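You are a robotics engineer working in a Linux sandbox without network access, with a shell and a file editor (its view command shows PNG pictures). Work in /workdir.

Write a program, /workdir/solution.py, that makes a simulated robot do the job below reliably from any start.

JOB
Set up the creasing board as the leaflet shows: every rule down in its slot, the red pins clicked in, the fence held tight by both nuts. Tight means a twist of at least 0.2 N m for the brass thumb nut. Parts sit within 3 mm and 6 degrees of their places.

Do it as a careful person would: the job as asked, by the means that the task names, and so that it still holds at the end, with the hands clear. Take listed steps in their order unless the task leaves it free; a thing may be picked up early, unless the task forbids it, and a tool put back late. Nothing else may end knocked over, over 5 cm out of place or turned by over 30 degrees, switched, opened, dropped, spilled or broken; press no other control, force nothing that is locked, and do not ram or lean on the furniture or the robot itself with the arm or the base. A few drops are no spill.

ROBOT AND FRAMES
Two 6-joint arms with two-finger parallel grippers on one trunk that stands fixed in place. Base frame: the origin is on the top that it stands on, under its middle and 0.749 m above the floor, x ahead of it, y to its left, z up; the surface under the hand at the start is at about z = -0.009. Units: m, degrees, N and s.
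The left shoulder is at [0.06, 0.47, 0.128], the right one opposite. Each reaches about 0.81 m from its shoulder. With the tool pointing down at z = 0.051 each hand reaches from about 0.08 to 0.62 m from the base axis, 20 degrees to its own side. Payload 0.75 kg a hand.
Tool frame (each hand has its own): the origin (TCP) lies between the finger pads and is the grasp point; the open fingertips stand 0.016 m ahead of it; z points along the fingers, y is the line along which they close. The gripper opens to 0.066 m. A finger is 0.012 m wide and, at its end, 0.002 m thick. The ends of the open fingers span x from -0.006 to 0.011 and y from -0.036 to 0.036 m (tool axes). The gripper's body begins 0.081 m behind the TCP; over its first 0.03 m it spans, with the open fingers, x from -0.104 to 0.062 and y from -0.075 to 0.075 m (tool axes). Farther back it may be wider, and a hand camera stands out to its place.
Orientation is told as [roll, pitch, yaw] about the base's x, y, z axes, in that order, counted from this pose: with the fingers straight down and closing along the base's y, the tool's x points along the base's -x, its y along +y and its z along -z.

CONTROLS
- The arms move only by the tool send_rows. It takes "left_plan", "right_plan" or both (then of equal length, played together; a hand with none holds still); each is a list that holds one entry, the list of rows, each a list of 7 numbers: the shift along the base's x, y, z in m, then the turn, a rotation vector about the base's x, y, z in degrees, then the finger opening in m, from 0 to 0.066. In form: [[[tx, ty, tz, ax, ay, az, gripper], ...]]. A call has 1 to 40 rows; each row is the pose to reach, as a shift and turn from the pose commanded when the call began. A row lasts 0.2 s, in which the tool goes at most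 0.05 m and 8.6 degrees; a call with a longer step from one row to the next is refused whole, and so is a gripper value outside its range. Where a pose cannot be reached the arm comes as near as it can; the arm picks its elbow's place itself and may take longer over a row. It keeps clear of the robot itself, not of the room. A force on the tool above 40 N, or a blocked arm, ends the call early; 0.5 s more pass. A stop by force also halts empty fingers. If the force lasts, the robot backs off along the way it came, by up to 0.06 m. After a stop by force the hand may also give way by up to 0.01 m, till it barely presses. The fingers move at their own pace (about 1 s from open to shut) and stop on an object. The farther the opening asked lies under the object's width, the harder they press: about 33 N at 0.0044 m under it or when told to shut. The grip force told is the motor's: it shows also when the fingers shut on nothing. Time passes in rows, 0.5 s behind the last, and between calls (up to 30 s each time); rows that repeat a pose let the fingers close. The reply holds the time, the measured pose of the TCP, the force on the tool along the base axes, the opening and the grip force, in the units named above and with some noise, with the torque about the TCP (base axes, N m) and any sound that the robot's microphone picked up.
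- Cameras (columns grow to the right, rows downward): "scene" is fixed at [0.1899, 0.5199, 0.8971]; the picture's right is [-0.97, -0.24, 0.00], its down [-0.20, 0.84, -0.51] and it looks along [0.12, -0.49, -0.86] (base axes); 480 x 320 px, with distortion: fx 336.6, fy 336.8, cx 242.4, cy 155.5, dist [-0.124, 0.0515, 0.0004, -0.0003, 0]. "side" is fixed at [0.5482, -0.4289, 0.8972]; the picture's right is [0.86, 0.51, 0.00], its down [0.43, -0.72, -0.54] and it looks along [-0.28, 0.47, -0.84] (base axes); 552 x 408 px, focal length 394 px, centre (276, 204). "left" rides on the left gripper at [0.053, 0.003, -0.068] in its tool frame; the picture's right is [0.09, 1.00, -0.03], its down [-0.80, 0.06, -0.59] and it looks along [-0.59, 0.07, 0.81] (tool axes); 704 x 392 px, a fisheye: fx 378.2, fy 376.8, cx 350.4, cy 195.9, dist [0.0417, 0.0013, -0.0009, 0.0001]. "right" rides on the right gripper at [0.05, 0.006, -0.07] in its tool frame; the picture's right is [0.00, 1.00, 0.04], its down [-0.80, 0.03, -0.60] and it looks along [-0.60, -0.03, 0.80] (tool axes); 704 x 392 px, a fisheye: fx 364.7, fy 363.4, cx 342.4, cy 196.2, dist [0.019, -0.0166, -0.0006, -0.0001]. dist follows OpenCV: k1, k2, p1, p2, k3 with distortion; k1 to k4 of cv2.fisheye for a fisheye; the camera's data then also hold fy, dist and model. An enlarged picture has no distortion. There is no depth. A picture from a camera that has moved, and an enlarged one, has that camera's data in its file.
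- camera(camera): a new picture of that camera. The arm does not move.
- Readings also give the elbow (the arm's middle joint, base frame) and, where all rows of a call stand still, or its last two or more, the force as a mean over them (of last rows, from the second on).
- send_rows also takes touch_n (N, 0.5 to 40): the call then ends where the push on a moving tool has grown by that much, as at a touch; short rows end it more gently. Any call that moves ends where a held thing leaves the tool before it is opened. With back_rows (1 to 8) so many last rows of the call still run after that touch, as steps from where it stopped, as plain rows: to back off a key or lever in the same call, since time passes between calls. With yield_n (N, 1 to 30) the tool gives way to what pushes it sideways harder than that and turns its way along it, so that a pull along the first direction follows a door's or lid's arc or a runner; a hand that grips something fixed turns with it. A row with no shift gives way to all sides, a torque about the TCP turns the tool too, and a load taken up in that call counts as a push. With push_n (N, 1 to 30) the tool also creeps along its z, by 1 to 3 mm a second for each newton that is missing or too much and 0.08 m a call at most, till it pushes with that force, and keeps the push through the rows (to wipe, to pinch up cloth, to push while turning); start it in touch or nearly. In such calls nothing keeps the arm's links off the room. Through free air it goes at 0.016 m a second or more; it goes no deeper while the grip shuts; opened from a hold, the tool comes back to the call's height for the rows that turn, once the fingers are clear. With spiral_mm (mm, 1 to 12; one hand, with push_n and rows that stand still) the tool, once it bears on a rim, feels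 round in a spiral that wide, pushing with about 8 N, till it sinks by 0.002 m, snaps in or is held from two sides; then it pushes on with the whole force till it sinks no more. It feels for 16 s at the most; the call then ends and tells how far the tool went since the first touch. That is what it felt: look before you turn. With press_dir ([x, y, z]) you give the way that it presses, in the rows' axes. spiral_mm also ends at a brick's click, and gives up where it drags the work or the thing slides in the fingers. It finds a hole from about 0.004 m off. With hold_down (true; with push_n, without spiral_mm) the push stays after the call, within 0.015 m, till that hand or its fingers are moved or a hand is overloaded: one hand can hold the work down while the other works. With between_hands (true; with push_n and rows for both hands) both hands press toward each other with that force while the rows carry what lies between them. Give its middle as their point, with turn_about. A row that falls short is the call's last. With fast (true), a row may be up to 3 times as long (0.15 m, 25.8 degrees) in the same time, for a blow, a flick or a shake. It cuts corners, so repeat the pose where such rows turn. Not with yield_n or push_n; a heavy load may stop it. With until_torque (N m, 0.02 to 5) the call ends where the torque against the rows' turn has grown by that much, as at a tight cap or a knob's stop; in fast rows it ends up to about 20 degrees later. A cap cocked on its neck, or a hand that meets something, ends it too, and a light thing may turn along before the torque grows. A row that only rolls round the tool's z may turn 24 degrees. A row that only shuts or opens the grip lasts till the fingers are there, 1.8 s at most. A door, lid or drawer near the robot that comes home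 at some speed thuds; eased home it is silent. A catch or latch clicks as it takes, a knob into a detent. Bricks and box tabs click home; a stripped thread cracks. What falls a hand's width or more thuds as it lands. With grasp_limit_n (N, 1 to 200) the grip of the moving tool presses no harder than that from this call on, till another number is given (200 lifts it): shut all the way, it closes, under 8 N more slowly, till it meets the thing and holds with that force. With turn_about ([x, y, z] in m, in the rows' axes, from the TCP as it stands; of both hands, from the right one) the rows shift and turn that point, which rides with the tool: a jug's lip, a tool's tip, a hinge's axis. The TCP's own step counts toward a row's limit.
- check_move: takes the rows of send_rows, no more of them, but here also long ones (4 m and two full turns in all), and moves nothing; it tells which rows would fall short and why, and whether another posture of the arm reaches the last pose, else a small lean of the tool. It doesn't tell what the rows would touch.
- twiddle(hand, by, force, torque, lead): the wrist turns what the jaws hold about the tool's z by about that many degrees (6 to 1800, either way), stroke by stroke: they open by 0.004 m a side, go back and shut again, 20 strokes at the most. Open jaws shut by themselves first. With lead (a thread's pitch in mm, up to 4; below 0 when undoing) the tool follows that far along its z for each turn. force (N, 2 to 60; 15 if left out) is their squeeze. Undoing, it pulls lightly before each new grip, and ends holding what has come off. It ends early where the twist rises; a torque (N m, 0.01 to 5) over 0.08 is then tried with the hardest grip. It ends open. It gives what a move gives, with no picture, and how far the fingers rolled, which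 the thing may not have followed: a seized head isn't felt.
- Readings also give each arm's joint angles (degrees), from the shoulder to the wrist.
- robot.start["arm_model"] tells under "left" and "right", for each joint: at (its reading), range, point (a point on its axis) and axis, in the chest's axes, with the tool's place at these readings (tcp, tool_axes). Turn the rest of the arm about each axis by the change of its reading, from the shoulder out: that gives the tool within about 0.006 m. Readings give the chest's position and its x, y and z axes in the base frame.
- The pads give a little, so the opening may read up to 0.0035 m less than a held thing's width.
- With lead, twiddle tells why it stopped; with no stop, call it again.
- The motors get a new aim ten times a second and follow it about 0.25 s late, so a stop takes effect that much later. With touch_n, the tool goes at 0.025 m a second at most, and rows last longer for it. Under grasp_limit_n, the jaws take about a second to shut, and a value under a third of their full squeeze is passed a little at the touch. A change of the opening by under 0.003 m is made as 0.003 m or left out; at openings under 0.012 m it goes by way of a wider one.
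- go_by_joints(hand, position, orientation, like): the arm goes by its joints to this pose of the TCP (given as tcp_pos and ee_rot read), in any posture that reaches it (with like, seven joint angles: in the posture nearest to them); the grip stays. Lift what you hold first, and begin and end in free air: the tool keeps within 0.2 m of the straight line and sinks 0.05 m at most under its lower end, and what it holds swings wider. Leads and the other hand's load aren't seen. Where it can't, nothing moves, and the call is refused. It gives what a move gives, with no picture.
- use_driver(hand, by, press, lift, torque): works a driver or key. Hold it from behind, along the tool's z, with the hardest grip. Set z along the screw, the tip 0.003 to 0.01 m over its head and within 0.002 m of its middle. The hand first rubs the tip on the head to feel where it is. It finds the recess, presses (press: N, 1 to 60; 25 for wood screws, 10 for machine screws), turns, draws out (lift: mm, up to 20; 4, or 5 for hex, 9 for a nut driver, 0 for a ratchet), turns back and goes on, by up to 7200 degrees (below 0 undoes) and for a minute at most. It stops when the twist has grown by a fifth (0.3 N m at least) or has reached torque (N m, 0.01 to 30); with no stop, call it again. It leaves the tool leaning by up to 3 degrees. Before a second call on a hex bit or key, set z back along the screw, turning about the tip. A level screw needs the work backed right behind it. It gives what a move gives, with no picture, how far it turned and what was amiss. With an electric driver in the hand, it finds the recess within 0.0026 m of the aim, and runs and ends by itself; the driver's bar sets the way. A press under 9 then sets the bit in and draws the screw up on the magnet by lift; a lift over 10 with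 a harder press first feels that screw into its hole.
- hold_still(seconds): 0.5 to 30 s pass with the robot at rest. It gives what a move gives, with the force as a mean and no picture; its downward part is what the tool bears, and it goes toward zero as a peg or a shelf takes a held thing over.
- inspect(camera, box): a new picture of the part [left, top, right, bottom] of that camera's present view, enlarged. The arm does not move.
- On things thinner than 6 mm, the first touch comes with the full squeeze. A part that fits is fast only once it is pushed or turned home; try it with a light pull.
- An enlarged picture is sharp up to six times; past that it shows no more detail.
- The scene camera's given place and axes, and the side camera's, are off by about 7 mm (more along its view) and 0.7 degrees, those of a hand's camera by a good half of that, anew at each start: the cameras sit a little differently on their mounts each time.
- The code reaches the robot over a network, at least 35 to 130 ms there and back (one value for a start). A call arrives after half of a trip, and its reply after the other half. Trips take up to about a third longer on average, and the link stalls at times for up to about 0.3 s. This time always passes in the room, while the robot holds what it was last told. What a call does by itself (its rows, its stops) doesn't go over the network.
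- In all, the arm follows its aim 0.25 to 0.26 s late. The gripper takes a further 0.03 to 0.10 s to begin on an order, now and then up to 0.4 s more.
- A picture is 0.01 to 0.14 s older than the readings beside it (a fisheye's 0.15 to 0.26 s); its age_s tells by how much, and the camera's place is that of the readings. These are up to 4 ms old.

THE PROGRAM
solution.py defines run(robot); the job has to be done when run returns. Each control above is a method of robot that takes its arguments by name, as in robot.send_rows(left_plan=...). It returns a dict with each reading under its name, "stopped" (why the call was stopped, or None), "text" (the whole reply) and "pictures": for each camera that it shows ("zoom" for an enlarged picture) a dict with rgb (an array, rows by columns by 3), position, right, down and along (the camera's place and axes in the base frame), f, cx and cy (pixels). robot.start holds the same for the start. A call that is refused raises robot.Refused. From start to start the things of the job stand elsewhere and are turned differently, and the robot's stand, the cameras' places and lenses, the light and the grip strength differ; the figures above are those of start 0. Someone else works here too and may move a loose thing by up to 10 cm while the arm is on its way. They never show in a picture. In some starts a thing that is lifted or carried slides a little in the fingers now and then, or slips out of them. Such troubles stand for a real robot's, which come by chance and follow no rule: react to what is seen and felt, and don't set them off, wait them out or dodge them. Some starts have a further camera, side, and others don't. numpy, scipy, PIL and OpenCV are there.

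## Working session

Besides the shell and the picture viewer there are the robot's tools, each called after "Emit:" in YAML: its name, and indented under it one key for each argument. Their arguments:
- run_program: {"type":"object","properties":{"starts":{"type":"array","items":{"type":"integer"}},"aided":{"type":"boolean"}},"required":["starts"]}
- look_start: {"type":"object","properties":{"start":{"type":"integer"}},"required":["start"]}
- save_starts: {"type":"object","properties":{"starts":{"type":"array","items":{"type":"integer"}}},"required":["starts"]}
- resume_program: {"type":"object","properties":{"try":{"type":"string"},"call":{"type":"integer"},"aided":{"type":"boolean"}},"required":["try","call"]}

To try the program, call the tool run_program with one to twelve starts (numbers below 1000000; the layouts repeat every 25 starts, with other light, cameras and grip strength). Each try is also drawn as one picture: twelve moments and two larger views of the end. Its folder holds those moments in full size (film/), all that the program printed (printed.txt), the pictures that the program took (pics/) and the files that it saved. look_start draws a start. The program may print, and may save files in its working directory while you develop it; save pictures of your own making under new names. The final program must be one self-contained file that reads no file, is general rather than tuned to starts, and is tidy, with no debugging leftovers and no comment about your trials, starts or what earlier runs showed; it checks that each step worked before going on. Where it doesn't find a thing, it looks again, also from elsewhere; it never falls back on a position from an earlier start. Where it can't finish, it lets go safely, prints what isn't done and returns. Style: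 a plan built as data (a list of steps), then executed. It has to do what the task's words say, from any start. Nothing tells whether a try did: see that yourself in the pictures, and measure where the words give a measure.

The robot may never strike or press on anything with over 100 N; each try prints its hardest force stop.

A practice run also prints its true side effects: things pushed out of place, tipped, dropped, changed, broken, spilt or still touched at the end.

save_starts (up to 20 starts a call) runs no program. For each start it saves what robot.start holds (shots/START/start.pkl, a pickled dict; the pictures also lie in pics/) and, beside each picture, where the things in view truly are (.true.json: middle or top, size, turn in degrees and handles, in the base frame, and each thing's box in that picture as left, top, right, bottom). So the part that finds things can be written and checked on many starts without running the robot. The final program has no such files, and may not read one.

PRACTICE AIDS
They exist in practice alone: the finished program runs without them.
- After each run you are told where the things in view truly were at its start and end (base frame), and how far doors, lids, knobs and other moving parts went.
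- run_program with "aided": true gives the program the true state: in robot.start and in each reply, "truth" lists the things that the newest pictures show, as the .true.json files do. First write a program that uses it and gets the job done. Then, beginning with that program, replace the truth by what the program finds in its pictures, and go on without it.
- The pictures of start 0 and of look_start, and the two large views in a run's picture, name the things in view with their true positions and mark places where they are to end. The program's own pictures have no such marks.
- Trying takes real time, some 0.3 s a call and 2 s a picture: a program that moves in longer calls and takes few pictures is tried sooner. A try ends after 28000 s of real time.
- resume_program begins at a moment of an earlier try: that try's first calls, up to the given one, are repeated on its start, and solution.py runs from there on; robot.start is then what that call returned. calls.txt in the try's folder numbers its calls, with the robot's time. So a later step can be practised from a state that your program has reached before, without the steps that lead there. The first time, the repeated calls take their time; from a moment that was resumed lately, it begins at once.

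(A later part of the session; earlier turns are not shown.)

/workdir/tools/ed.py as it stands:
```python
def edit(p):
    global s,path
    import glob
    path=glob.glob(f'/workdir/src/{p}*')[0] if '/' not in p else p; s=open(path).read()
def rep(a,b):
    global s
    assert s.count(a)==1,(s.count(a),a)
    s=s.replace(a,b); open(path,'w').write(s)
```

```bash
cd /workdir && cat src/60_bench.py
```

```text
# --------------------------------------------------------------------------------------- the bench

CRUISE = 0.10
CLUTTER = 0.05
ARM_BASE = 0.168
LEAFLET_SLOPE = 1.9
LEAFLET_ZONE = grid((0.39, -0.6), (0.80, 0.7), 0.005)
SURVEY = [(0.27, 0.17, 0), (0.38, 0.20, 0), (0.24, 0.20, -165), (0.30, 0.36, 0),
          (0.30, 0.04, -80), (0.50, 0.33, 0), (0.12, 0.16, -90), (0.30, 0.40, 130)]
FINGER_POINTS = corners(mm(-10, -30, -20), mm(10, 30, 10))
BODY_POINTS = np.vstack([corners(mm(x, -y, -150), mm(x, y, z)) for x, y, z in (
    (75, 22, -58), (55, 45, -70), (25, 75, -81), (-25, 75, -81), (-65, 45, -81), (-104, 25, -81), (-130, 25, -110))])


@dataclass(eq=False)
class Place:
    """Where a part sits in the board's frame.

    On its way down the part first meets the board at entry above that, and it stops at catch above
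    that until it is clicked in or screwed down.
    """
    kind: Kind
    pose: np.ndarray
    entry: float = 0.0
    catch: float = 0.0


RULE_PLACES = [Place(RULES[length], slot, 0.012) for length, slot in SLOTS]
PIN_PLACES = [Place(PIN, shift(hole + 0.010 * Z), 0.010, 0.004) for hole in PIN_HOLES]
FENCE_PLACE = Place(FENCE, shift(np.mean(STUDS, 0) + 0.009 * Z), STUD_HEIGHT)
NUT_PLACES = [Place(NUT, shift(stud + 0.025 * Z), STUD_HEIGHT - 0.018, 0.006) for stud in STUDS]


class Bench:
    """What is known of the bench, with the means to move about over it and to look at it."""

    def __init__(self, robot):
        self.robot = robot
        self.arms = [Arm(robot, side) for side in ("left", "right")]
        self.board = Block("board", BOARD_HALF, SLOTS, board_edges)
        self.holder = Block("rule holder", HOLDER_HALF, HOLDER_SLOTS, holder_edges)
        self.holder_home = None
        self.table = 0.0
        self.leaflet_foot = np.ones(LEAFLET_ZONE.shape[1])
        self.stock, self.filled, self.fastened = [], [], []
        self.lead, self.tried = None, []
        self.setbacks, self.troubled = 0, False

    def begin_part(self):
        self.lead, self.tried = None, []
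        for arm in self.arms:
            arm.sounds = ""

    def survey(self):
        """Calibrates the arms, and finds the board, the leaflet and the rule holder."""
        for arm in self.arms[::-1]:
            arm.park()
        self.board.pose = calibrate(self.arms)
        self.table = self.board.pose[2, 3] - BOARD_HEIGHT
        pictures = []
        for arm, y in zip(self.arms[::-1], (-0.12, 0.26)):
            self.travel(arm, hand([0.30, y, 0.26], 0, -18))
            pictures.append(arm.look())
        self.map_leaflet(pictures)
        self.locate(self.holder)
        return True

    def map_leaflet(self, pictures):
        """Finds, for each y, the x at which the foot of a standing leaflet begins."""
        paper, bare = np.zeros((2, *LEAFLET_ZONE.shape[:2]), bool)
        for picture in pictures:
            hues = picture.channel(chroma)
            ground, seen = picture.read(hues, picture.project(grid((0.2, -0.5), (0.5, 0.6), 0.005) + self.table * Z))
            ground = ground[seen]
            ground = np.median(ground[ground[:, 0] > np.percentile(ground[:, 0], 60)], 0)
            found, seen = picture.read(hues, picture.project(LEAFLET_ZONE + self.table * Z))
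            loss = ground[0] - found[..., 0]
            bare |= seen & (loss < 2.5)
            paper |= seen & (loss > 2.5) & (found[..., 1] < ground[1] + 20)
        paper = ndimage.binary_opening(paper & ~bare, np.ones((2, 5)))
        ahead = ndimage.uniform_filter(paper * 1.0, (21, 3), origin=(-10, 0))
        self.leaflet_foot = ndimage.minimum_filter(np.where(paper & (ahead > 0.5), LEAFLET_ZONE[..., 0], 1.0).min(0), 9)
        note(foot=self.leaflet_foot, stiction=[a.stiction for a in self.arms])

    def other(self, arm):
        return self.arms[arm is self.arms[0]]

    def beyond_leaflet(self, points):
        return points[..., 0] - np.interp(points[..., 1], LEAFLET_ZONE[0, :, 1], self.leaflet_foot)

    def room(self, arm, pose):
        """How far the hand at this pose keeps from the leaflet, the robot itself and what lies about."""
        load = arm.load.kind.at(arm.load.pose) if arm.load else []
        points = apply(pose, np.vstack([BODY_POINTS, FINGER_POINTS, *load]))
        heights = points[:, 2] - self.table
        trunk = norm(points[:, :2], axis=1) - np.where(heights < 0.115, 0.062, 0.04)
        leaflet = (heights - LEAFLET_SLOPE * self.beyond_leaflet(points)) / np.hypot(1, LEAFLET_SLOPE)
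        base = norm((apply(pose, [-0.045 * Z, -0.09 * Z]) - arm.chain.shoulder)[:, :2], axis=1) - ARM_BASE
        return min(trunk.min(), leaflet.min(), heights[:len(BODY_POINTS)].min() - CLUTTER + 0.02,
                   base.min() + 1.2 * max(0, pose[2, 3] - 0.06))

    def travel(self, arm, goal, alone=True):
        """Takes the hand to the goal over everything on the bench and round the leaflet and the trunk."""
        if alone:
            self.park(self.other(arm))
        start, end = arm.joints, arm.joints_for(goal)
        here, there = arm.pose[:3, 3], goal[:3, 3]
        legs = int(max(norm((there - here)[:2]) / 0.1, abs(end - start).max() / 25) + 0.85)
        refuge = np.array([0.24, 0.18 * arm.mirror, max(here[2], there[2], 0.2)])
        way = []
        for share in np.linspace(0, 1, legs + 1) if legs else ():
            pose = arm.tool_at(start + share * (end - start))
            pose[:3, 3] = np.maximum(here + share * (there - here), [-1, -1, self.table + CRUISE])
            for _ in range(30):
                if arm.reaches(pose, -4) and self.room(arm, pose) > 0.02:
                    way.append(pose)
                    break
                pose[:3, 3] += 0.006 * unit(refuge - pose[:3, 3])
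        arm.move(*way, goal)

    def park(self, arm):
        if not arm.parked:
            self.travel(arm, hand(PARKING * [1, arm.mirror, 1], -20 * arm.mirror, 5), alone=False)
            arm.park()

    def vantage(self, arm, target, distance, sidestep=0 * X):
        """A pose from which, and from a sidestep to either side of which, the camera sees the target.

        After a setback it looks from another side.
        """
        bearing, liked = heading(target - arm.chain.shoulder), (0, 90, -90)[self.setbacks % 3]
        options = [(abs(lean) + abs(yaw - liked) / 6, hand(target, bearing + yaw, lean) @ shift([-0.025, 0, -distance]))
                   for yaw in range(-150, 151, 30) for lean in (0, -8, 8, -16, 16, -24, 24, -32, 32, -40)]
        for _, pose in sorted(options, key=first):
            ends = [shift(side * sidestep) @ pose for side in (-1, 1)]
            if all(arm.reaches(end, 2) and self.room(arm, end) > 0.025 for end in ends):
                return pose
        raise Trouble(f"the {arm.side} camera cannot get a view")

    def nearest_arm(self, point):
        """The arm to look at a point with; one that is already out is preferred."""
        return min(self.arms, key=lambda arm: max(norm(point - arm.chain.shoulder), 0.62) + 0.01 * arm.parked)

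    def look_from(self, arm, pose, target=None, size=None):
        if not arm.load and arm.opening < OPEN:
            arm.grip(OPEN)
        self.travel(arm, pose)
        return arm.look(target, size)

    def stereo(self, pose, radius):
        """Two pictures of what lies within the radius of a pose, from either side of its x axis."""
        point, sidestep = pose[:3, 3], 0.045 * turn(Z, heading(pose[:3, 0]))[:3, 1]
        arm = self.nearest_arm(point)
        middle = self.vantage(arm, point, 0.09 + radius, sidestep)
        return [self.look_from(arm, shift(side * sidestep) @ middle, point, 0.04 + 1.4 * radius) for side in (-1, 1)]

    def wide_views(self, arm):
        """Pictures of the whole bench, one at a time, beginning with this arm's side."""
        for arm in (arm, self.other(arm)):
            for x, y, yaw in SURVEY:
                pose = hand([x, y * arm.mirror, 0.26], yaw * arm.mirror, 5)
                if arm.reaches(pose) and self.room(arm, pose) > 0.025:
                    yield self.look_from(arm, pose)

    def fit_block(self, block, picture, guess, leeway, reaches):
        if block is self.board:
            solids = [solid for place in self.filled for solid in place.kind.at(guess @ place.pose)]
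        else:
            solids = [self.board.top()]
        return fit_edges([picture.without(solids)], woodiness, block.edges, guess, leeway, reaches)

    def track(self, block, picture):
        """Brings a block's pose up to date from a picture; false if it is no longer about there."""
        fit = self.fit_block(block, picture, block.pose, spread(3, 0.3, 0.05, 1), (12, 7, 4, 2.5))
        dbg('track', block.name, fit.matched, fit.support, six(difference(fit.pose, block.pose)))
        if fit.support < 0.7 or fit.matched < 15:
            return False
        block.pose = flat(fit.pose[:3, 3], heading(fit.pose[:3, 0]))
        note(**{block.name.split()[-1]: block.pose})
        return True

    def rediscover(self, block, picture):
        height = self.table + (BOARD_HEIGHT if block is self.board else HOLDER_HEIGHT)
        guess = match_wooden(picture.without([] if block is self.board else [self.board.top()]), height, block.half, block.slots)
        if block.pose is not None and guess[:3, 0] @ block.pose[:3, 0] < 0:
            guess = guess @ turn(Z, 180)
        fit = self.fit_block(block, picture, guess, spread(10, 0.3, 0.05, 4), (18, 12, 8, 5, 3, 2.5))
        dbg('rediscover', block.name, fit.matched, fit.support, fit.pose[:3, 3] * 1000, heading(fit.pose[:3, 0]))
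        if fit.support < 0.65 or fit.matched < 35:
            return False
        block.pose = flat(fit.pose[:3, 3], heading(fit.pose[:3, 0]))
        return True

    def locate(self, block, arm=None):
        """Looks where the block is now: first where it was, then all over the bench."""
        wide_views, radius = self.wide_views(arm or self.arms[0]), norm(block.half)
        for _ in range(4):
            if block.pose is not None:
                middle = block.pose[:3, 3]
                viewer = arm or self.nearest_arm(middle)
                picture = self.look_from(viewer, self.vantage(viewer, middle, 1.1 * radius), middle, radius + 0.04)
                if self.track(block, picture):
                    return
                if self.rediscover(block, picture):
                    continue
            if not any(self.rediscover(block, picture) for picture in wide_views):
                break
        raise Trouble(f"the {block.name} is not to be found")

    def height_over(self, place, pose):
        """How far a part at this pose stands over its seat; infinite if it is not at the place at all."""
        seat, points = self.board.pose @ place.pose, np.vstack(place.kind.solids)
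        local = max((inv(seat) @ pose @ symmetry for symmetry in place.kind.symmetries), key=np.trace)
        gaps = apply(local, points) - points
        return gaps[:, 2].max() if norm(gaps[:, :2], axis=1).max() < 0.006 else np.inf

    def remember(self, pose):
        """Keeps where the part in work was last, counted from the board, which may get shifted."""
        self.lead = inv(self.board.pose) @ pose


# ----------------------------------------------------------------------------------- finding parts

def at_rest(bench, kind, pose):
    """Takes the small errors out of the pose of a part that lies or stands on a level surface."""
    axes = np.vstack([np.eye(3), -np.eye(3)] + [symmetry[:3, 1] for symmetry in kind.symmetries])
    up = max(axes @ pose[:3, :3].T, key=lambda axis: axis[2])
    level = twist(np.r_[0, 0, 0, np.degrees(np.cross(up, Z))]) @ pose
    level[:3, 3] = pose[:3, 3]
    if abs(np.vstack(kind.at(level)) - np.vstack(kind.at(pose))).max() > 0.002:
        return pose
    gap = kind.gap_below(level, bench.table)
    return lifted(level, -gap) if -0.003 < gap < 0.002 else level


def is_installed(bench, kind, eye, ray):
    """Whether a line of sight meets a part of this kind that is in its place already."""
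    return any(norm(np.cross((bench.board.pose @ place.pose)[:3, 3] - eye, ray)) < 0.012
               for place in bench.filled if place.kind is kind)


def leads(bench, picture, kind):
    """The rough poses at which a wide picture shows something of the part's colour and size."""
    def on_bench(pixel):
        ray = picture.ray(pixel)
        return picture.eye + ray * (bench.table + 0.012 - picture.eye[2]) / min(ray[2], -0.01)

    mask = np.uint8((picture.channel(kind.shade) > 1.2 * kind.least_shade) & (picture.hidden == 0))
    outlines, _ = cv2.findContours(cv2.morphologyEx(mask, cv2.MORPH_OPEN, np.ones((3, 3))), cv2.RETR_EXTERNAL, cv2.CHAIN_APPROX_NONE)
    found = []
    for outline in outlines:
        along, middle = cv2.fitLine(outline, cv2.DIST_L2, 0, 0.01, 0.01).reshape(2, 2)
        ray, point = picture.ray(middle), on_bench(middle)
        if ray[2] > -0.5 or bench.beyond_leaflet(point) > 0.03 or is_installed(bench, kind, picture.eye, ray):
            continue
        pose = flat(point, heading(on_bench(middle + along) - point))
        expected = np.count_nonzero(picture.silhouette(np.vstack(kind.at(pose))))
        misfit = abs(np.log((cv2.contourArea(outline) + len(outline) / 2) / (expected + 1)))
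        if misfit < 0.9:
            found.append((misfit, pose))
    dbg('leads', kind.name, [(round(float(m), 2), p[:3, 3] * 1000) for m, p in found])
    return [pose for _, pose in sorted(found, key=first)]


def identify(bench, kind, lead):
    """Looks closely at a lead, and gives the pose of the loose part there with the pictures, or None."""
    point = lead[:3, 3]
    if kind.period < 180:
        lead = flat(point, heading(point - bench.nearest_arm(point).chain.shoulder))
    pictures = bench.stereo(lead, kind.radius)
    for place in RULE_PLACES:
        seat = bench.board.pose @ place.pose
        if place.kind is kind and place not in bench.filled and norm(seat[:3, 3] - point) < 0.03:
            pose = fit_crest(pictures, kind, seat)
            if pose is not None:
                return pose, []
    pose = pose_from_stereo(pictures, kind, point, bench.table)
    if pose is None or is_installed(bench, kind, pose[:3, 3], Z):
        return None
    bench.remember(pose)
    return at_rest(bench, kind, pose), pictures


def take_stock(bench):
    """Looks which rules stand in the holder. Its outline does not tell which way round it is; they do."""
    def rules(holder):
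        sightings = [(RULES[length], fit_crest(pictures, RULES[length], holder @ lifted(slot, 0.003))) for length, slot in HOLDER_SLOTS]
        return [(kind, pose) for kind, pose in sightings if pose is not None]

    holder = bench.holder
    bench.locate(holder)
    pictures = bench.stereo(holder.pose, 0.08)
    if bench.holder_home is None:
        bench.holder_home = holder.pose = max(holder.pose, holder.pose @ turn(Z, 180), key=lambda pose: len(rules(pose)))
    bench.stock = sorted(rules(holder.pose), key=lambda rule: base_distance(bench, rule[1]))


def base_distance(bench, pose):
    return min(norm((pose[:3, 3] - arm.chain.shoulder)[:2]) for arm in bench.arms)


def sightings(bench, kind):
    """Looks for a loose part where it was last, in the holder and all over the bench; None for each miss."""
    arm = bench.arms[1]
    if bench.lead is not None:
        bench.locate(bench.board)
        lead, bench.lead = bench.board.pose @ bench.lead, None
        yield identify(bench, kind, lead)
        arm = bench.nearest_arm(lead[:3, 3])
    stock = []
    if kind in RULES.values():
        take_stock(bench)
        stock = [(pose, []) for other, pose in bench.stock if other is kind]
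        seats = [bench.board.pose @ place.pose for place in RULE_PLACES if place.kind is kind and place not in bench.filled]
        if len(stock) >= len(seats):
            yield stock[0]
        yield from (identify(bench, kind, seat) for seat in seats)
    refuted = []
    for picture in bench.wide_views(arm):
        for lead in leads(bench, picture, kind):
            if all(norm(lead[:3, 3] - point) > 0.015 for point in refuted):
                yield identify(bench, kind, lead)
                refuted.append(lead[:3, 3])
    yield from stock


def find(bench, kind):
    """The pose of a part of this kind that is not yet done with, and pictures of its surroundings."""
    for sighting in filter(None, sightings(bench, kind)):
        return sighting
    raise Trouble(f"no loose {kind.name} is to be seen")
```

```bash
cd /workdir && cat src/70_handling.py src/90_plan.py
```

```text
# ---------------------------------------------------------------------------------- choosing holds

# Where a part can wait for the other hand or for a better hold; a pin is laid down there.
STOPOVERS = (RULE_PLACES + [Place(NUT, shift(mm(x, -20, 7))) for x in (-108, -40, 0, 40, 108)]
             + [Place(FENCE, shift(mm(0, y, 21))) for y in (-94, -40, 0)]
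             + [Place(PIN, flat(mm(x, -20, z), yaw) @ turn(Y, lean))
                for x in (-35, 35) for yaw in (0, 180) for z, lean in ((15, 40), (7, 90))])
STOPOVER_COST = 24
HANDOVER_COST = 30
HOVER = 0.035
NO_WAY = (np.inf, None)


@dataclass(eq=False)
class Load:
    """A part in a hand: where it is to go, the hold that was meant, and its pose in the tool frame."""
    target: Place
    hold: Hold
    pose: np.ndarray

    @property
    def kind(self):
        return self.target.kind


def opening_for(hold):
    return max(hold.width + 0.014, 0.02)


def awkwardness(bench, arm, tool, rise=HOVER):
    """A cost, about in degrees of lean, of coming straight down to this tool pose."""
    lean = 180 - tilt(tool)
    if lean > 42 or not arm.reaches(lifted(tool, rise), -2):
        return np.inf
    joints, room = arm.joints_for(tool), bench.room(arm, tool)
    if room < 0 or abs(joints[5]) > 162 or not arm.reaches(tool):
        return np.inf
    return lean + 0.02 * abs(joints[5]) + max(0, 55 - joints[2]) + 1500 * max(0, 0.02 - room)


def crowding(pictures, kind, pose):
    """Makes a function that tells how much of the fingers' way down no picture shows to be free."""
    maps = []
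    for picture in pictures:
        hues = cv2.GaussianBlur(picture.channel(chroma), (0, 0), 2)
        own = np.any([picture.silhouette(solid, 5) for solid in kind.at(pose)], 0)
        near = np.any([picture.silhouette(solid, 50) for solid in kind.at(pose)], 0) & ~own
        maps.append(np.float32(own | (norm(hues - np.median(hues[near], 0), axis=2) < 10)))
    finger = np.array([corners(mm(-4 - 0.36 * h, 0, 15.5 - h), mm(11 + 0.2 * h, 4 + 0.44 * h, 15.5 - h)) for h in (3, 12, 25, 45)])

    def cost(tool, opening):
        points = apply(tool, np.hstack([(finger + opening / 2 * Y) * [1, side, 1] for side in (-1, 1)]))
        free = [np.multiply(*picture.read(image, picture.project(points))) for picture, image in zip(pictures, maps)]
        return (1 - np.max(free, 0)).mean(1) @ [120, 70, 40, 25] if free else 0.0

    return cost


def grasps(bench, kind, pose, pictures=()):
    """For each arm and hold that can get at a part: the cost, and the best of the part's equal poses."""
    def cost(arm, hold, tool):
        awkward = awkwardness(bench, arm, tool)
        if awkward == np.inf:
            return awkward
        scraping = max(0, floor - apply(tool, np.vstack(finger_solids(opening_for(hold))))[:, 2].min())
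        failures = sum(norm(difference(tool, other) / spread(15, 15, 12, 12)) < 1 for other in bench.tried)
        return hold.cost + awkward / 2 + crowded(tool, opening_for(hold)) + 10 * scraping / MM + 10 * failures

    crowded, floor = crowding(pictures, kind, pose), np.vstack(kind.at(pose))[:, 2].min()
    poses = [pose @ symmetry for symmetry in kind.symmetries]
    options = [(*min(((cost(arm, hold, pose @ hold.tool), pose) for pose in poses), key=first), arm, hold)
               for arm in bench.arms for hold in kind.holds]
    return [option for option in options if option[0] < np.inf]


def best_seat(bench, arm, hold, place):
    """The cost of setting a part that is held so in a place, and the best of its equal poses there."""
    poses = [bench.board.pose @ place.pose @ symmetry for symmetry in place.kind.symmetries]
    return min(((awkwardness(bench, arm, pose @ hold.tool, place.entry + HOVER), pose) for pose in poses), key=first)


def delivery_costs(bench):
    """Makes a function that tells the cost of bringing a held part to a place, with any handovers."""
    @cache
    def cost(arm, hold, place):
        direct = best_seat(bench, arm, hold, place)[0]
        if direct < np.inf or not hold.takes:
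            return direct
        return HANDOVER_COST + min(cost(bench.other(arm), take, place) for take in hold.takes)

    return cost


def next_leg(bench, place, pose, pictures):
    """The part's pose, the arm and the hold to take it by, and its target: its place or a stopover."""
    def cheapest(options, target):
        legs = [(cost + delivery(arm, hold, target), (pose, arm, hold, target)) for cost, pose, arm, hold in options]
        return min(legs, key=first, default=NO_WAY)

    kind, delivery = place.kind, delivery_costs(bench)
    options = grasps(bench, kind, pose, pictures)
    best = cheapest(options, place)
    for stopover in STOPOVERS:
        if stopover.kind is kind and stopover not in [place, *bench.filled] and best[0] > STOPOVER_COST:
            cost, leg = cheapest(options, stopover)
            if cost + STOPOVER_COST < best[0]:
                onward, _ = cheapest(grasps(bench, kind, bench.board.pose @ stopover.pose), place)
                best = min(best, (cost + STOPOVER_COST + onward, leg), key=first)
    if best[0] == np.inf:
        raise Trouble(f"no hand can get at the {kind.name}")
    dbg('leg', best[0], best[1][1].side, kind.holds.index(best[1][2]), 'place' if best[1][3] is place else best[1][3].pose[:3, 3] * 1000)
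    return best[1]


# ---------------------------------------------------------------------------------------- handling

HOLDER_LEEWAY = 0.043
MISSES = [mm(x, y, 0) for x, y in ((0, 0), (0, 0), (1.6, 0), (-1.6, 0), (0, 1.2), (0, -1.2),
                                   (3.2, 0), (-3.2, 0), (0, 2.2), (0, -2.2), (4.8, 0), (-4.8, 0))]


def is_standing_rule(kind, hold):
    """Seen from above, such a rule shows no more than its top edge."""
    return kind in RULES.values() and not hold.takes


def grips(arm, hold):
    return max(hold.width - 0.0035, 0.0003) < arm.width < hold.width + 0.0015


def close_on(arm, kind, pose, hold):
    """Shuts the fingers on a part, which squares it up between them, and gives its pose in the tool frame."""
    arm.grip(0.0)
    offset = untwist(inv(arm.pose) @ pose @ hold.tool)
    dbg('close', arm.width * 1000, six(offset))
    if not grips(arm, hold):
        raise Trouble(f"the fingers did not get the {kind.name}")
    return twist(offset * [1, 0, 1, 0, 1, 0]) @ inv(hold.tool)


def second_look(arm, kind, pose, hold):
    """The part's pose as the hand that hovers over it sees it."""
    pictures = [arm.look(pose[:3, 3], kind.radius + 0.04)]
    if is_standing_rule(kind, hold):
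        there = fit_crest(pictures, kind, pose if pose[2, 2] > 0 else pose @ ON_HEAD) is not None
    else:
        up = abs(pose[2, :3])
        fit = fit_part(pictures, kind.edges, pose, np.r_[MM * (1.2 - up), np.degrees(0.0007 / kind.radius) * (0.1 + up)])
        note(hover=kind.name, pose=pose, fit=fit.pose, support=fit.support)
        dbg('hover', fit.matched, fit.support, six(difference(fit.pose, pose)))
        there, pose = fit.support > 0.45, fit.pose
    if not there:
        raise Trouble(f"the {kind.name} is no longer where it was")
    return pose


def take_hold(bench, arm, kind, pose, hold):
    """Comes down on a part, grips it and gives its pose in the tool frame."""
    arm.opening = opening_for(hold)
    bench.travel(arm, lifted(pose @ hold.tool, HOVER))
    pose = second_look(arm, kind, pose, hold)
    left = arm.lower(pose @ hold.tool, 0.018)
    if left > 0.003:
        raise Trouble(f"the fingers do not get down beside the {kind.name}")
    if left > MM:
        arm.relax()
    return close_on(arm, kind, pose, hold)


def holder_slide(bench, rules):
    """The least slide of the holder after which the rules at these poses are clear of the arm's own base."""
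    def cost(slide):
        moved = shift(slide) @ bench.holder.pose
        outline = apply(moved, holder_edges(Z)[:, :3])
        room = min(bench.board.distance(outline) - 0.006, -bench.beyond_leaflet(outline).max() - 0.01,
                   HOLDER_LEEWAY - norm(difference(moved, bench.holder_home)[:3]))
        lack = ARM_BASE + 0.02 - min(base_distance(bench, shift(slide) @ pose) for pose in rules)
        return np.inf if slide.any() and room < 0 else norm(slide) + 4 * max(0, lack)

    return min(0.004 * grid((-11, -11), (12, 12), 1).reshape(-1, 3), key=cost)


def pick(bench, place, pose, pictures):
    """Lifts a part for its next leg. A rule first draws its holder along if the other rules need that."""
    pose, arm, hold, target = next_leg(bench, place, pose, pictures)
    bench.tried.append(pose @ hold.tool)
    arm.load = Load(target, hold, take_hold(bench, arm, place.kind, pose, hold))
    others = [rule for _, rule in bench.stock if norm(difference(rule, pose)[:3]) > 0.01]
    if 0 < len(others) < len(bench.stock):
        slide = holder_slide(bench, others)
        dbg('slide', slide * 1000) if slide.any() else 0  #dev
        arm.creep(shift(slide) @ arm.pose, unit(slide), push=30)
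    arm.move(lifted(arm.pose, 0.022), pace=0.005)


def release(arm):
    """Lets the arm go slack, opens the fingers and lifts them off."""
    arm.load = None
    arm.relax()
    arm.grip(min(arm.width + 0.013, OPEN))
    arm.move(lifted(arm.pose, 0.025), pace=0.008)


def see_load(arm):
    """Feels whether the part is still in the fingers, and looks how it sits in them now."""
    load = arm.load
    if not grips(arm, load.hold):
        raise Trouble(f"the {load.kind.name} has slipped")
    expected, closing = arm.pose @ load.pose, abs(load.pose[1, :3])
    if is_standing_rule(load.kind, load.hold):
        arm.look(expected[:3, 3], load.kind.radius + 0.025); note(load=load.kind.name, pose=expected)  #dev
        return
    leeway = np.r_[MM * (2.2 - 2 * closing), 0.7 + 3 * closing]
    fit = fit_part([arm.look(expected[:3, 3], load.kind.radius + 0.025)], load.kind.edges, expected, leeway)
    note(load=load.kind.name, pose=expected, fit=fit.pose, support=fit.support)
    dbg('load', arm.width * 1000, fit.matched, fit.support, six(untwist(inv(expected) @ fit.pose)))
    if fit.support > 0.5:
        load.pose = inv(arm.pose) @ fit.pose


def meeting(bench, giver):
    """Where the part is to be held out, and the other hand's hold. The two hands meet in a V."""
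    taker, load, delivery = bench.other(giver), giver.load, delivery_costs(bench)
    best = NO_WAY
    for take in load.hold.takes:
        cost = delivery(taker, take, load.target)
        giving, taking = load.hold.tool[:3, 2], take.tool[:3, 2]
        vee = np.eye(4)
        vee[:3, :3] = unit(np.array([giving - taking, np.cross(giving, taking), -giving - taking]))
        for bearing in range(30, 151, 15) if cost < best[0] else ():
            part = flat([0.25, 0, bench.table + 0.14], bearing * taker.mirror) @ vee
            offer = part @ inv(load.pose)
            poses = [(arm, pose @ shift(back * Z)) for arm, pose in ((giver, offer), (taker, part @ take.tool)) for back in (0, -0.07)]
            margin = min(arm.margin(pose) for arm, pose in poses)
            if margin > 5 and min(bench.room(arm, pose) for arm, pose in poses) > 0.02:
                best = min(best, (cost + max(0, 25 - margin), (offer, take)), key=first)
    if best[1] is None:
        put_down(bench, giver)
        raise Trouble("the hands cannot meet")
    return best[1]


def hand_over(bench, giver):
    """Passes the part to the other hand, which takes it from another side."""
    taker, load = bench.other(giver), giver.load
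    offer, take = meeting(bench, giver)
    bench.travel(giver, offer)
    see_load(giver)
    pose = giver.pose @ load.pose
    taker.opening = opening_for(take)
    bench.travel(taker, pose @ take.tool @ shift(-0.07 * Z), alone=False)
    picture = taker.look(pose[:3, 3], load.kind.radius + 0.03)
    picture = picture.without([apply(giver.pose, solid) for solid in finger_solids(giver.width)], 6)
    fit = fit_part([picture], load.kind.edges, pose, spread(1.5, 0.5, 1, 0.5))
    note(offered=load.kind.name, pose=pose, fit=fit.pose, support=fit.support)
    dbg('offered', fit.matched, fit.support, six(untwist(inv(pose) @ fit.pose)))
    pose = fit.pose if fit.support > 0.45 else pose
    grasp = pose @ take.tool
    taker.move(grasp @ shift(-0.028 * Z), pace=0.012)
    if taker.creep(grasp, grasp[:3, 2], push=22) > 0.003:
        raise Trouble("the taking hand was held up")
    taker.load, giver.load = Load(load.target, take, close_on(taker, load.kind, pose, take)), None
    giver.grip(opening_for(load.hold))
    giver.move(giver.pose @ shift(-0.02 * Z), giver.pose @ shift(-0.07 * Z), pace=0.012)
    return taker


def insert(bench, arm):
    """Lowers the held part onto its target, a little aside each time, until it has entered."""
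    load, place = arm.load, arm.load.target
    target = inv(bench.board.pose) @ best_seat(bench, arm, load.hold, place)[1]

    def hover():
        bench.travel(arm, lifted(bench.board.pose @ target @ inv(load.pose), place.entry + HOVER))

    for attempt, miss in enumerate(MISSES):
        hover()
        see_load(arm)
        if not bench.track(bench.board, arm.look().without(load.kind.at(arm.pose @ load.pose), 8)):
            bench.locate(bench.board, arm)
            hover()
        seat = bench.board.pose @ target @ shift(miss) @ inv(load.pose)
        left = arm.lower(lifted(seat, -0.004), place.entry + 0.016) - 0.004
        dbg('INSERT', load.kind.name, attempt, left * 1000)
        depth_known = attempt < 4 and not place.catch
        if left < 0.004 or (left < (place.entry + max(place.catch, 0.005)) / 2 and not depth_known):
            return True
        arm.move(lifted(arm.pose, 0.015), pace=0.008)
    return False


def put_down(bench, arm):
    """Lays the held part on the middle of the board."""
    pose = bench.vantage(arm, apply(bench.board.pose, mm(0, -20, 0)), 0.08)
    bench.travel(arm, pose)
    arm.creep(lifted(pose, -0.07))
    bench.remember(arm.pose @ arm.load.pose)
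    release(arm)


def deliver(bench, arm):
    """Brings the held part to its target and lets it go."""
    target = arm.load.target
    while arm.load.hold.takes and best_seat(bench, arm, arm.load.hold, target)[0] == np.inf:
        arm = hand_over(bench, arm)
    if not insert(bench, arm):
        put_down(bench, arm)
        raise Trouble(f"the {target.kind.name} does not go into its place")
    bench.lead = target.pose
    bench.tried.clear()
    release(arm)


def recover(bench):
    """Frees the hands after a trouble. A part stays in the fingers only if it is still held as meant."""
    for arm in sorted(bench.arms, key=lambda arm: arm.load is not None):
        if arm.parked:
            continue
        arm.relax()
        if arm.load and arm.width < 0.0004:
            lost, arm.load = arm.pose @ arm.load.pose, None
            bench.remember(lifted(lost, bench.table + 0.015 - lost[2, 3]))
        if not arm.load:
            arm.grip(max(arm.opening, min(arm.width + 0.013, OPEN)))
        back = arm.pose @ shift(-0.05 * Z)
        if arm.reaches(back, -4):
            arm.move(back, pace=0.008)
        if arm.load and not grips(arm, arm.load.hold):
            put_down(bench, arm)
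        bench.park(arm)


# --------------------------------------------------------------------------------------- fastening

PITCH = 0.001
# Torques about the tool's axis in N m, as read: the wrist's friction adds up to a tenth.
SNUG, TIGHT = 0.17, 0.30


def click_in(bench, place, pose):
    """Presses on a pin's head with the shut fingertips, ever harder, until it is heard to snap in."""
    options = [(*best_seat(bench, arm, hold, place), arm, hold) for arm in bench.arms for hold in PIN.holds]
    _, seat, arm, hold = min(options, key=first)
    beyond = lifted(seat @ hold.tool, 0.007)
    arm.opening = 0.0
    bench.travel(arm, lifted(beyond, place.catch + HOVER))
    arm.lower(beyond, place.catch + 0.014)
    for push in range(10, 35, 3):
        if any("snap" in arm.sounds for arm in bench.arms):
            break
        arm.creep(beyond, push=push, stride=0.002)
    arm.creep(beyond, stride=0.002)
    dbg('CLICK', [a.sounds for a in bench.arms], push)
    arm.relax()
    arm.move(lifted(arm.pose, 0.025), pace=0.008)


def best_stroke(bench, pose):
    """The nut's pose to begin at, the arm, the hold and the sweep of the handiest clockwise stroke."""
    best = NO_WAY
    poses = [pose @ turn(Z, -angle) for angle in range(0, 360, 15)]
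    for arm, hold in itertools.product(bench.arms, NUT.holds):
        costs = [awkwardness(bench, arm, pose @ hold.tool) for pose in poses]
        for begin, steps in itertools.product(range(0, len(poses), 2), range(2, 21)):
            cost = np.roll(costs, -begin)[:steps + 1].max() + 180 / steps + 3 * arm.parked
            best = min(best, (cost, (poses[begin], arm, hold, 15 * steps)), key=first)
    if best[1] is None:
        raise Trouble("no hand can turn the thumb nut")
    return best[1]


def stroke(arm, centre, sweep, slack):
    """Turns the gripped nut clockwise, feeling the twist once the slack is used up.

    Tells how far it turned and whether the nut came tight.
    """
    def tool(angle):
        return flat(centre - angle / 360 * PITCH * Z, -angle) @ shift(-centre) @ begin

    begin, angle, twists = arm.pose, 0.0, [0.0]
    while angle < sweep:
        end = min(max(slack, angle + (5 if twists[-1] > SNUG else 15)), sweep)
        arm.move(*map(tool, np.linspace(end, angle, int((end - angle) // 30) + 1, endpoint=False)[::-1]), free=False)
        angle = end
        twists.append(-arm.torque @ arm.pose[:3, 2])
        if min(twists[-2:]) > TIGHT or min(twists[-7:]) > SNUG:
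            dbg('twists', np.array(twists), 'TIGHT')
            return angle, True
    dbg('twists', np.array(twists))
    return angle, False


def screw_tight(bench, place, pose):
    """Runs a nut down its stud, stroke by stroke, until it is tight at two grips in a row."""
    slack, was_tight = (bench.height_over(place, pose) - 0.0025) / PITCH * 360, False
    for _ in range(60):
        pose, arm, hold, sweep = best_stroke(bench, flat(pose[:3, 3], heading(pose[:3, 0])))
        grip = take_hold(bench, arm, NUT, pose, hold)
        turned, tight = stroke(arm, (arm.pose @ grip)[:3, 3], sweep, slack)
        pose, slack = arm.pose @ grip, slack - turned
        dbg('stroke', arm.side, NUT.holds.index(hold), sweep, turned, slack, (pose - bench.board.pose @ place.pose)[:3, 3] * 1000, arm.force)
        release(arm)
        if tight and was_tight:
            return
        was_tight = tight
    raise Trouble("the thumb nut does not come tight")
# ---------------------------------------------------------------------------------------- the plan

ROUNDS = 16
SEATED = 0.0025


@dataclass
class Step:
    """A step of the leaflet: the places to fill and, if it takes more than setting down, how."""
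    name: str
    places: list
    fasten: object = None


PLAN = [
    Step("the long rules down in their slots", RULE_PLACES[:2]),
    Step("the medium rules down in their slots", RULE_PLACES[2:4]),
    Step("the short rules down in their slots", RULE_PLACES[4:]),
    Step("the red pins clicked in", PIN_PLACES, click_in),
    Step("the fence on its studs", [FENCE_PLACE]),
    Step("both thumb nuts tight", NUT_PLACES, screw_tight),
]


def advance(bench, step, place):
    """Looks where the part is and does the next thing with it. True once it is seen to be home and fast."""
    if not any(arm.load for arm in bench.arms):
        pose, pictures = find(bench, place.kind)
        height = bench.height_over(place, pose)
        dbg('height', place.kind.name, height * 1000)
        if height < SEATED and (step.fasten is None or place in bench.fastened):
            return True
        if step.fasten and height < place.catch + SEATED:
            step.fasten(bench, place, pose)
            bench.fastened.append(place)
            return False
        pick(bench, place, pose, pictures)
    deliver(bench, next(arm for arm in bench.arms if arm.load))
    return False


def persist(bench, action, *arguments):
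    """Repeats an action until it reports that it is through, freeing the hands after each trouble."""
    bench.setbacks = 0
    for _ in range(ROUNDS):
        try:
            if bench.troubled:
                recover(bench)
            bench.troubled = False
            if action(bench, *arguments):
                return True
        except (Trouble, bench.robot.Refused) as trouble:
            dbg('TROUBLE', trouble)
            print(f"Setback: {trouble}")
            bench.setbacks, bench.troubled = bench.setbacks + 1, True
    return False


def carry_out(bench, step):
    """Fills a step's places, the one farthest from the holder first, so that the nearer serve as stopovers."""
    def nearness(place):
        return -norm(difference(bench.board.pose @ place.pose, bench.holder.pose)[:3])

    for place in sorted(step.places, key=nearness):
        dbg('STEP', place.kind.name)
        bench.begin_part()
        if not persist(bench, advance, step, place):
            return False
        bench.filled.append(place)
        note(filled=[(RULE_PLACES + PIN_PLACES + [FENCE_PLACE] + NUT_PLACES).index(p) for p in bench.filled])
    return True


def clear_hands(bench):
    for arm in bench.arms:
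        if arm.load:
            put_down(bench, arm)
        bench.park(arm)
    return True


def run(robot):
    bench, undone = Bench(robot), list(PLAN)
    if persist(bench, Bench.survey):
        while undone and carry_out(bench, undone[0]):
            undone.pop(0)
    persist(bench, clear_hands)
    print("Not done: " + "; ".join(step.name for step in undone) if undone else "The creasing board is set up.")
```

```bash
cd /workdir; cat rp.py; cat ed.py; cat resume.py; cat build.py; ls; ls exp
```

```text
"""build.py [exp/x.py] -> dev solution.py ; build.py final -> clean solution.py"""
import sys,glob,re
def source(exp=None,final=False):
    s='\n\n'.join(open(f).read() for f in sorted(glob.glob('/workdir/src/*.py')))
    if final: return ''.join(l for l in s.splitlines(True) if not re.match(r'\s*(dbg|note)\(',l) and '#dev' not in l)
    return s+('\n\n'+open(exp).read() if exp else '')+open('/workdir/tools/dev.py').read()
if __name__=='__main__':
    a=sys.argv[1] if len(sys.argv)>1 else None
    s=source(final=True) if a=='final' else source(a)
    compile(s,'solution.py','exec'); open('/workdir/solution.py','w').write(s); print(len(s.splitlines()),'lines')
build.py
exp
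pics
runs
shots
solution.py
src
start0
tools
v
base.py
cal.py
close.py
desc.py
fn.py
pfn.py
rule.py
survey.py
tight.pycat: rp.py: No such file or directory
cat: ed.py: No such file or directory
cat: resume.py: No such file or directory
```

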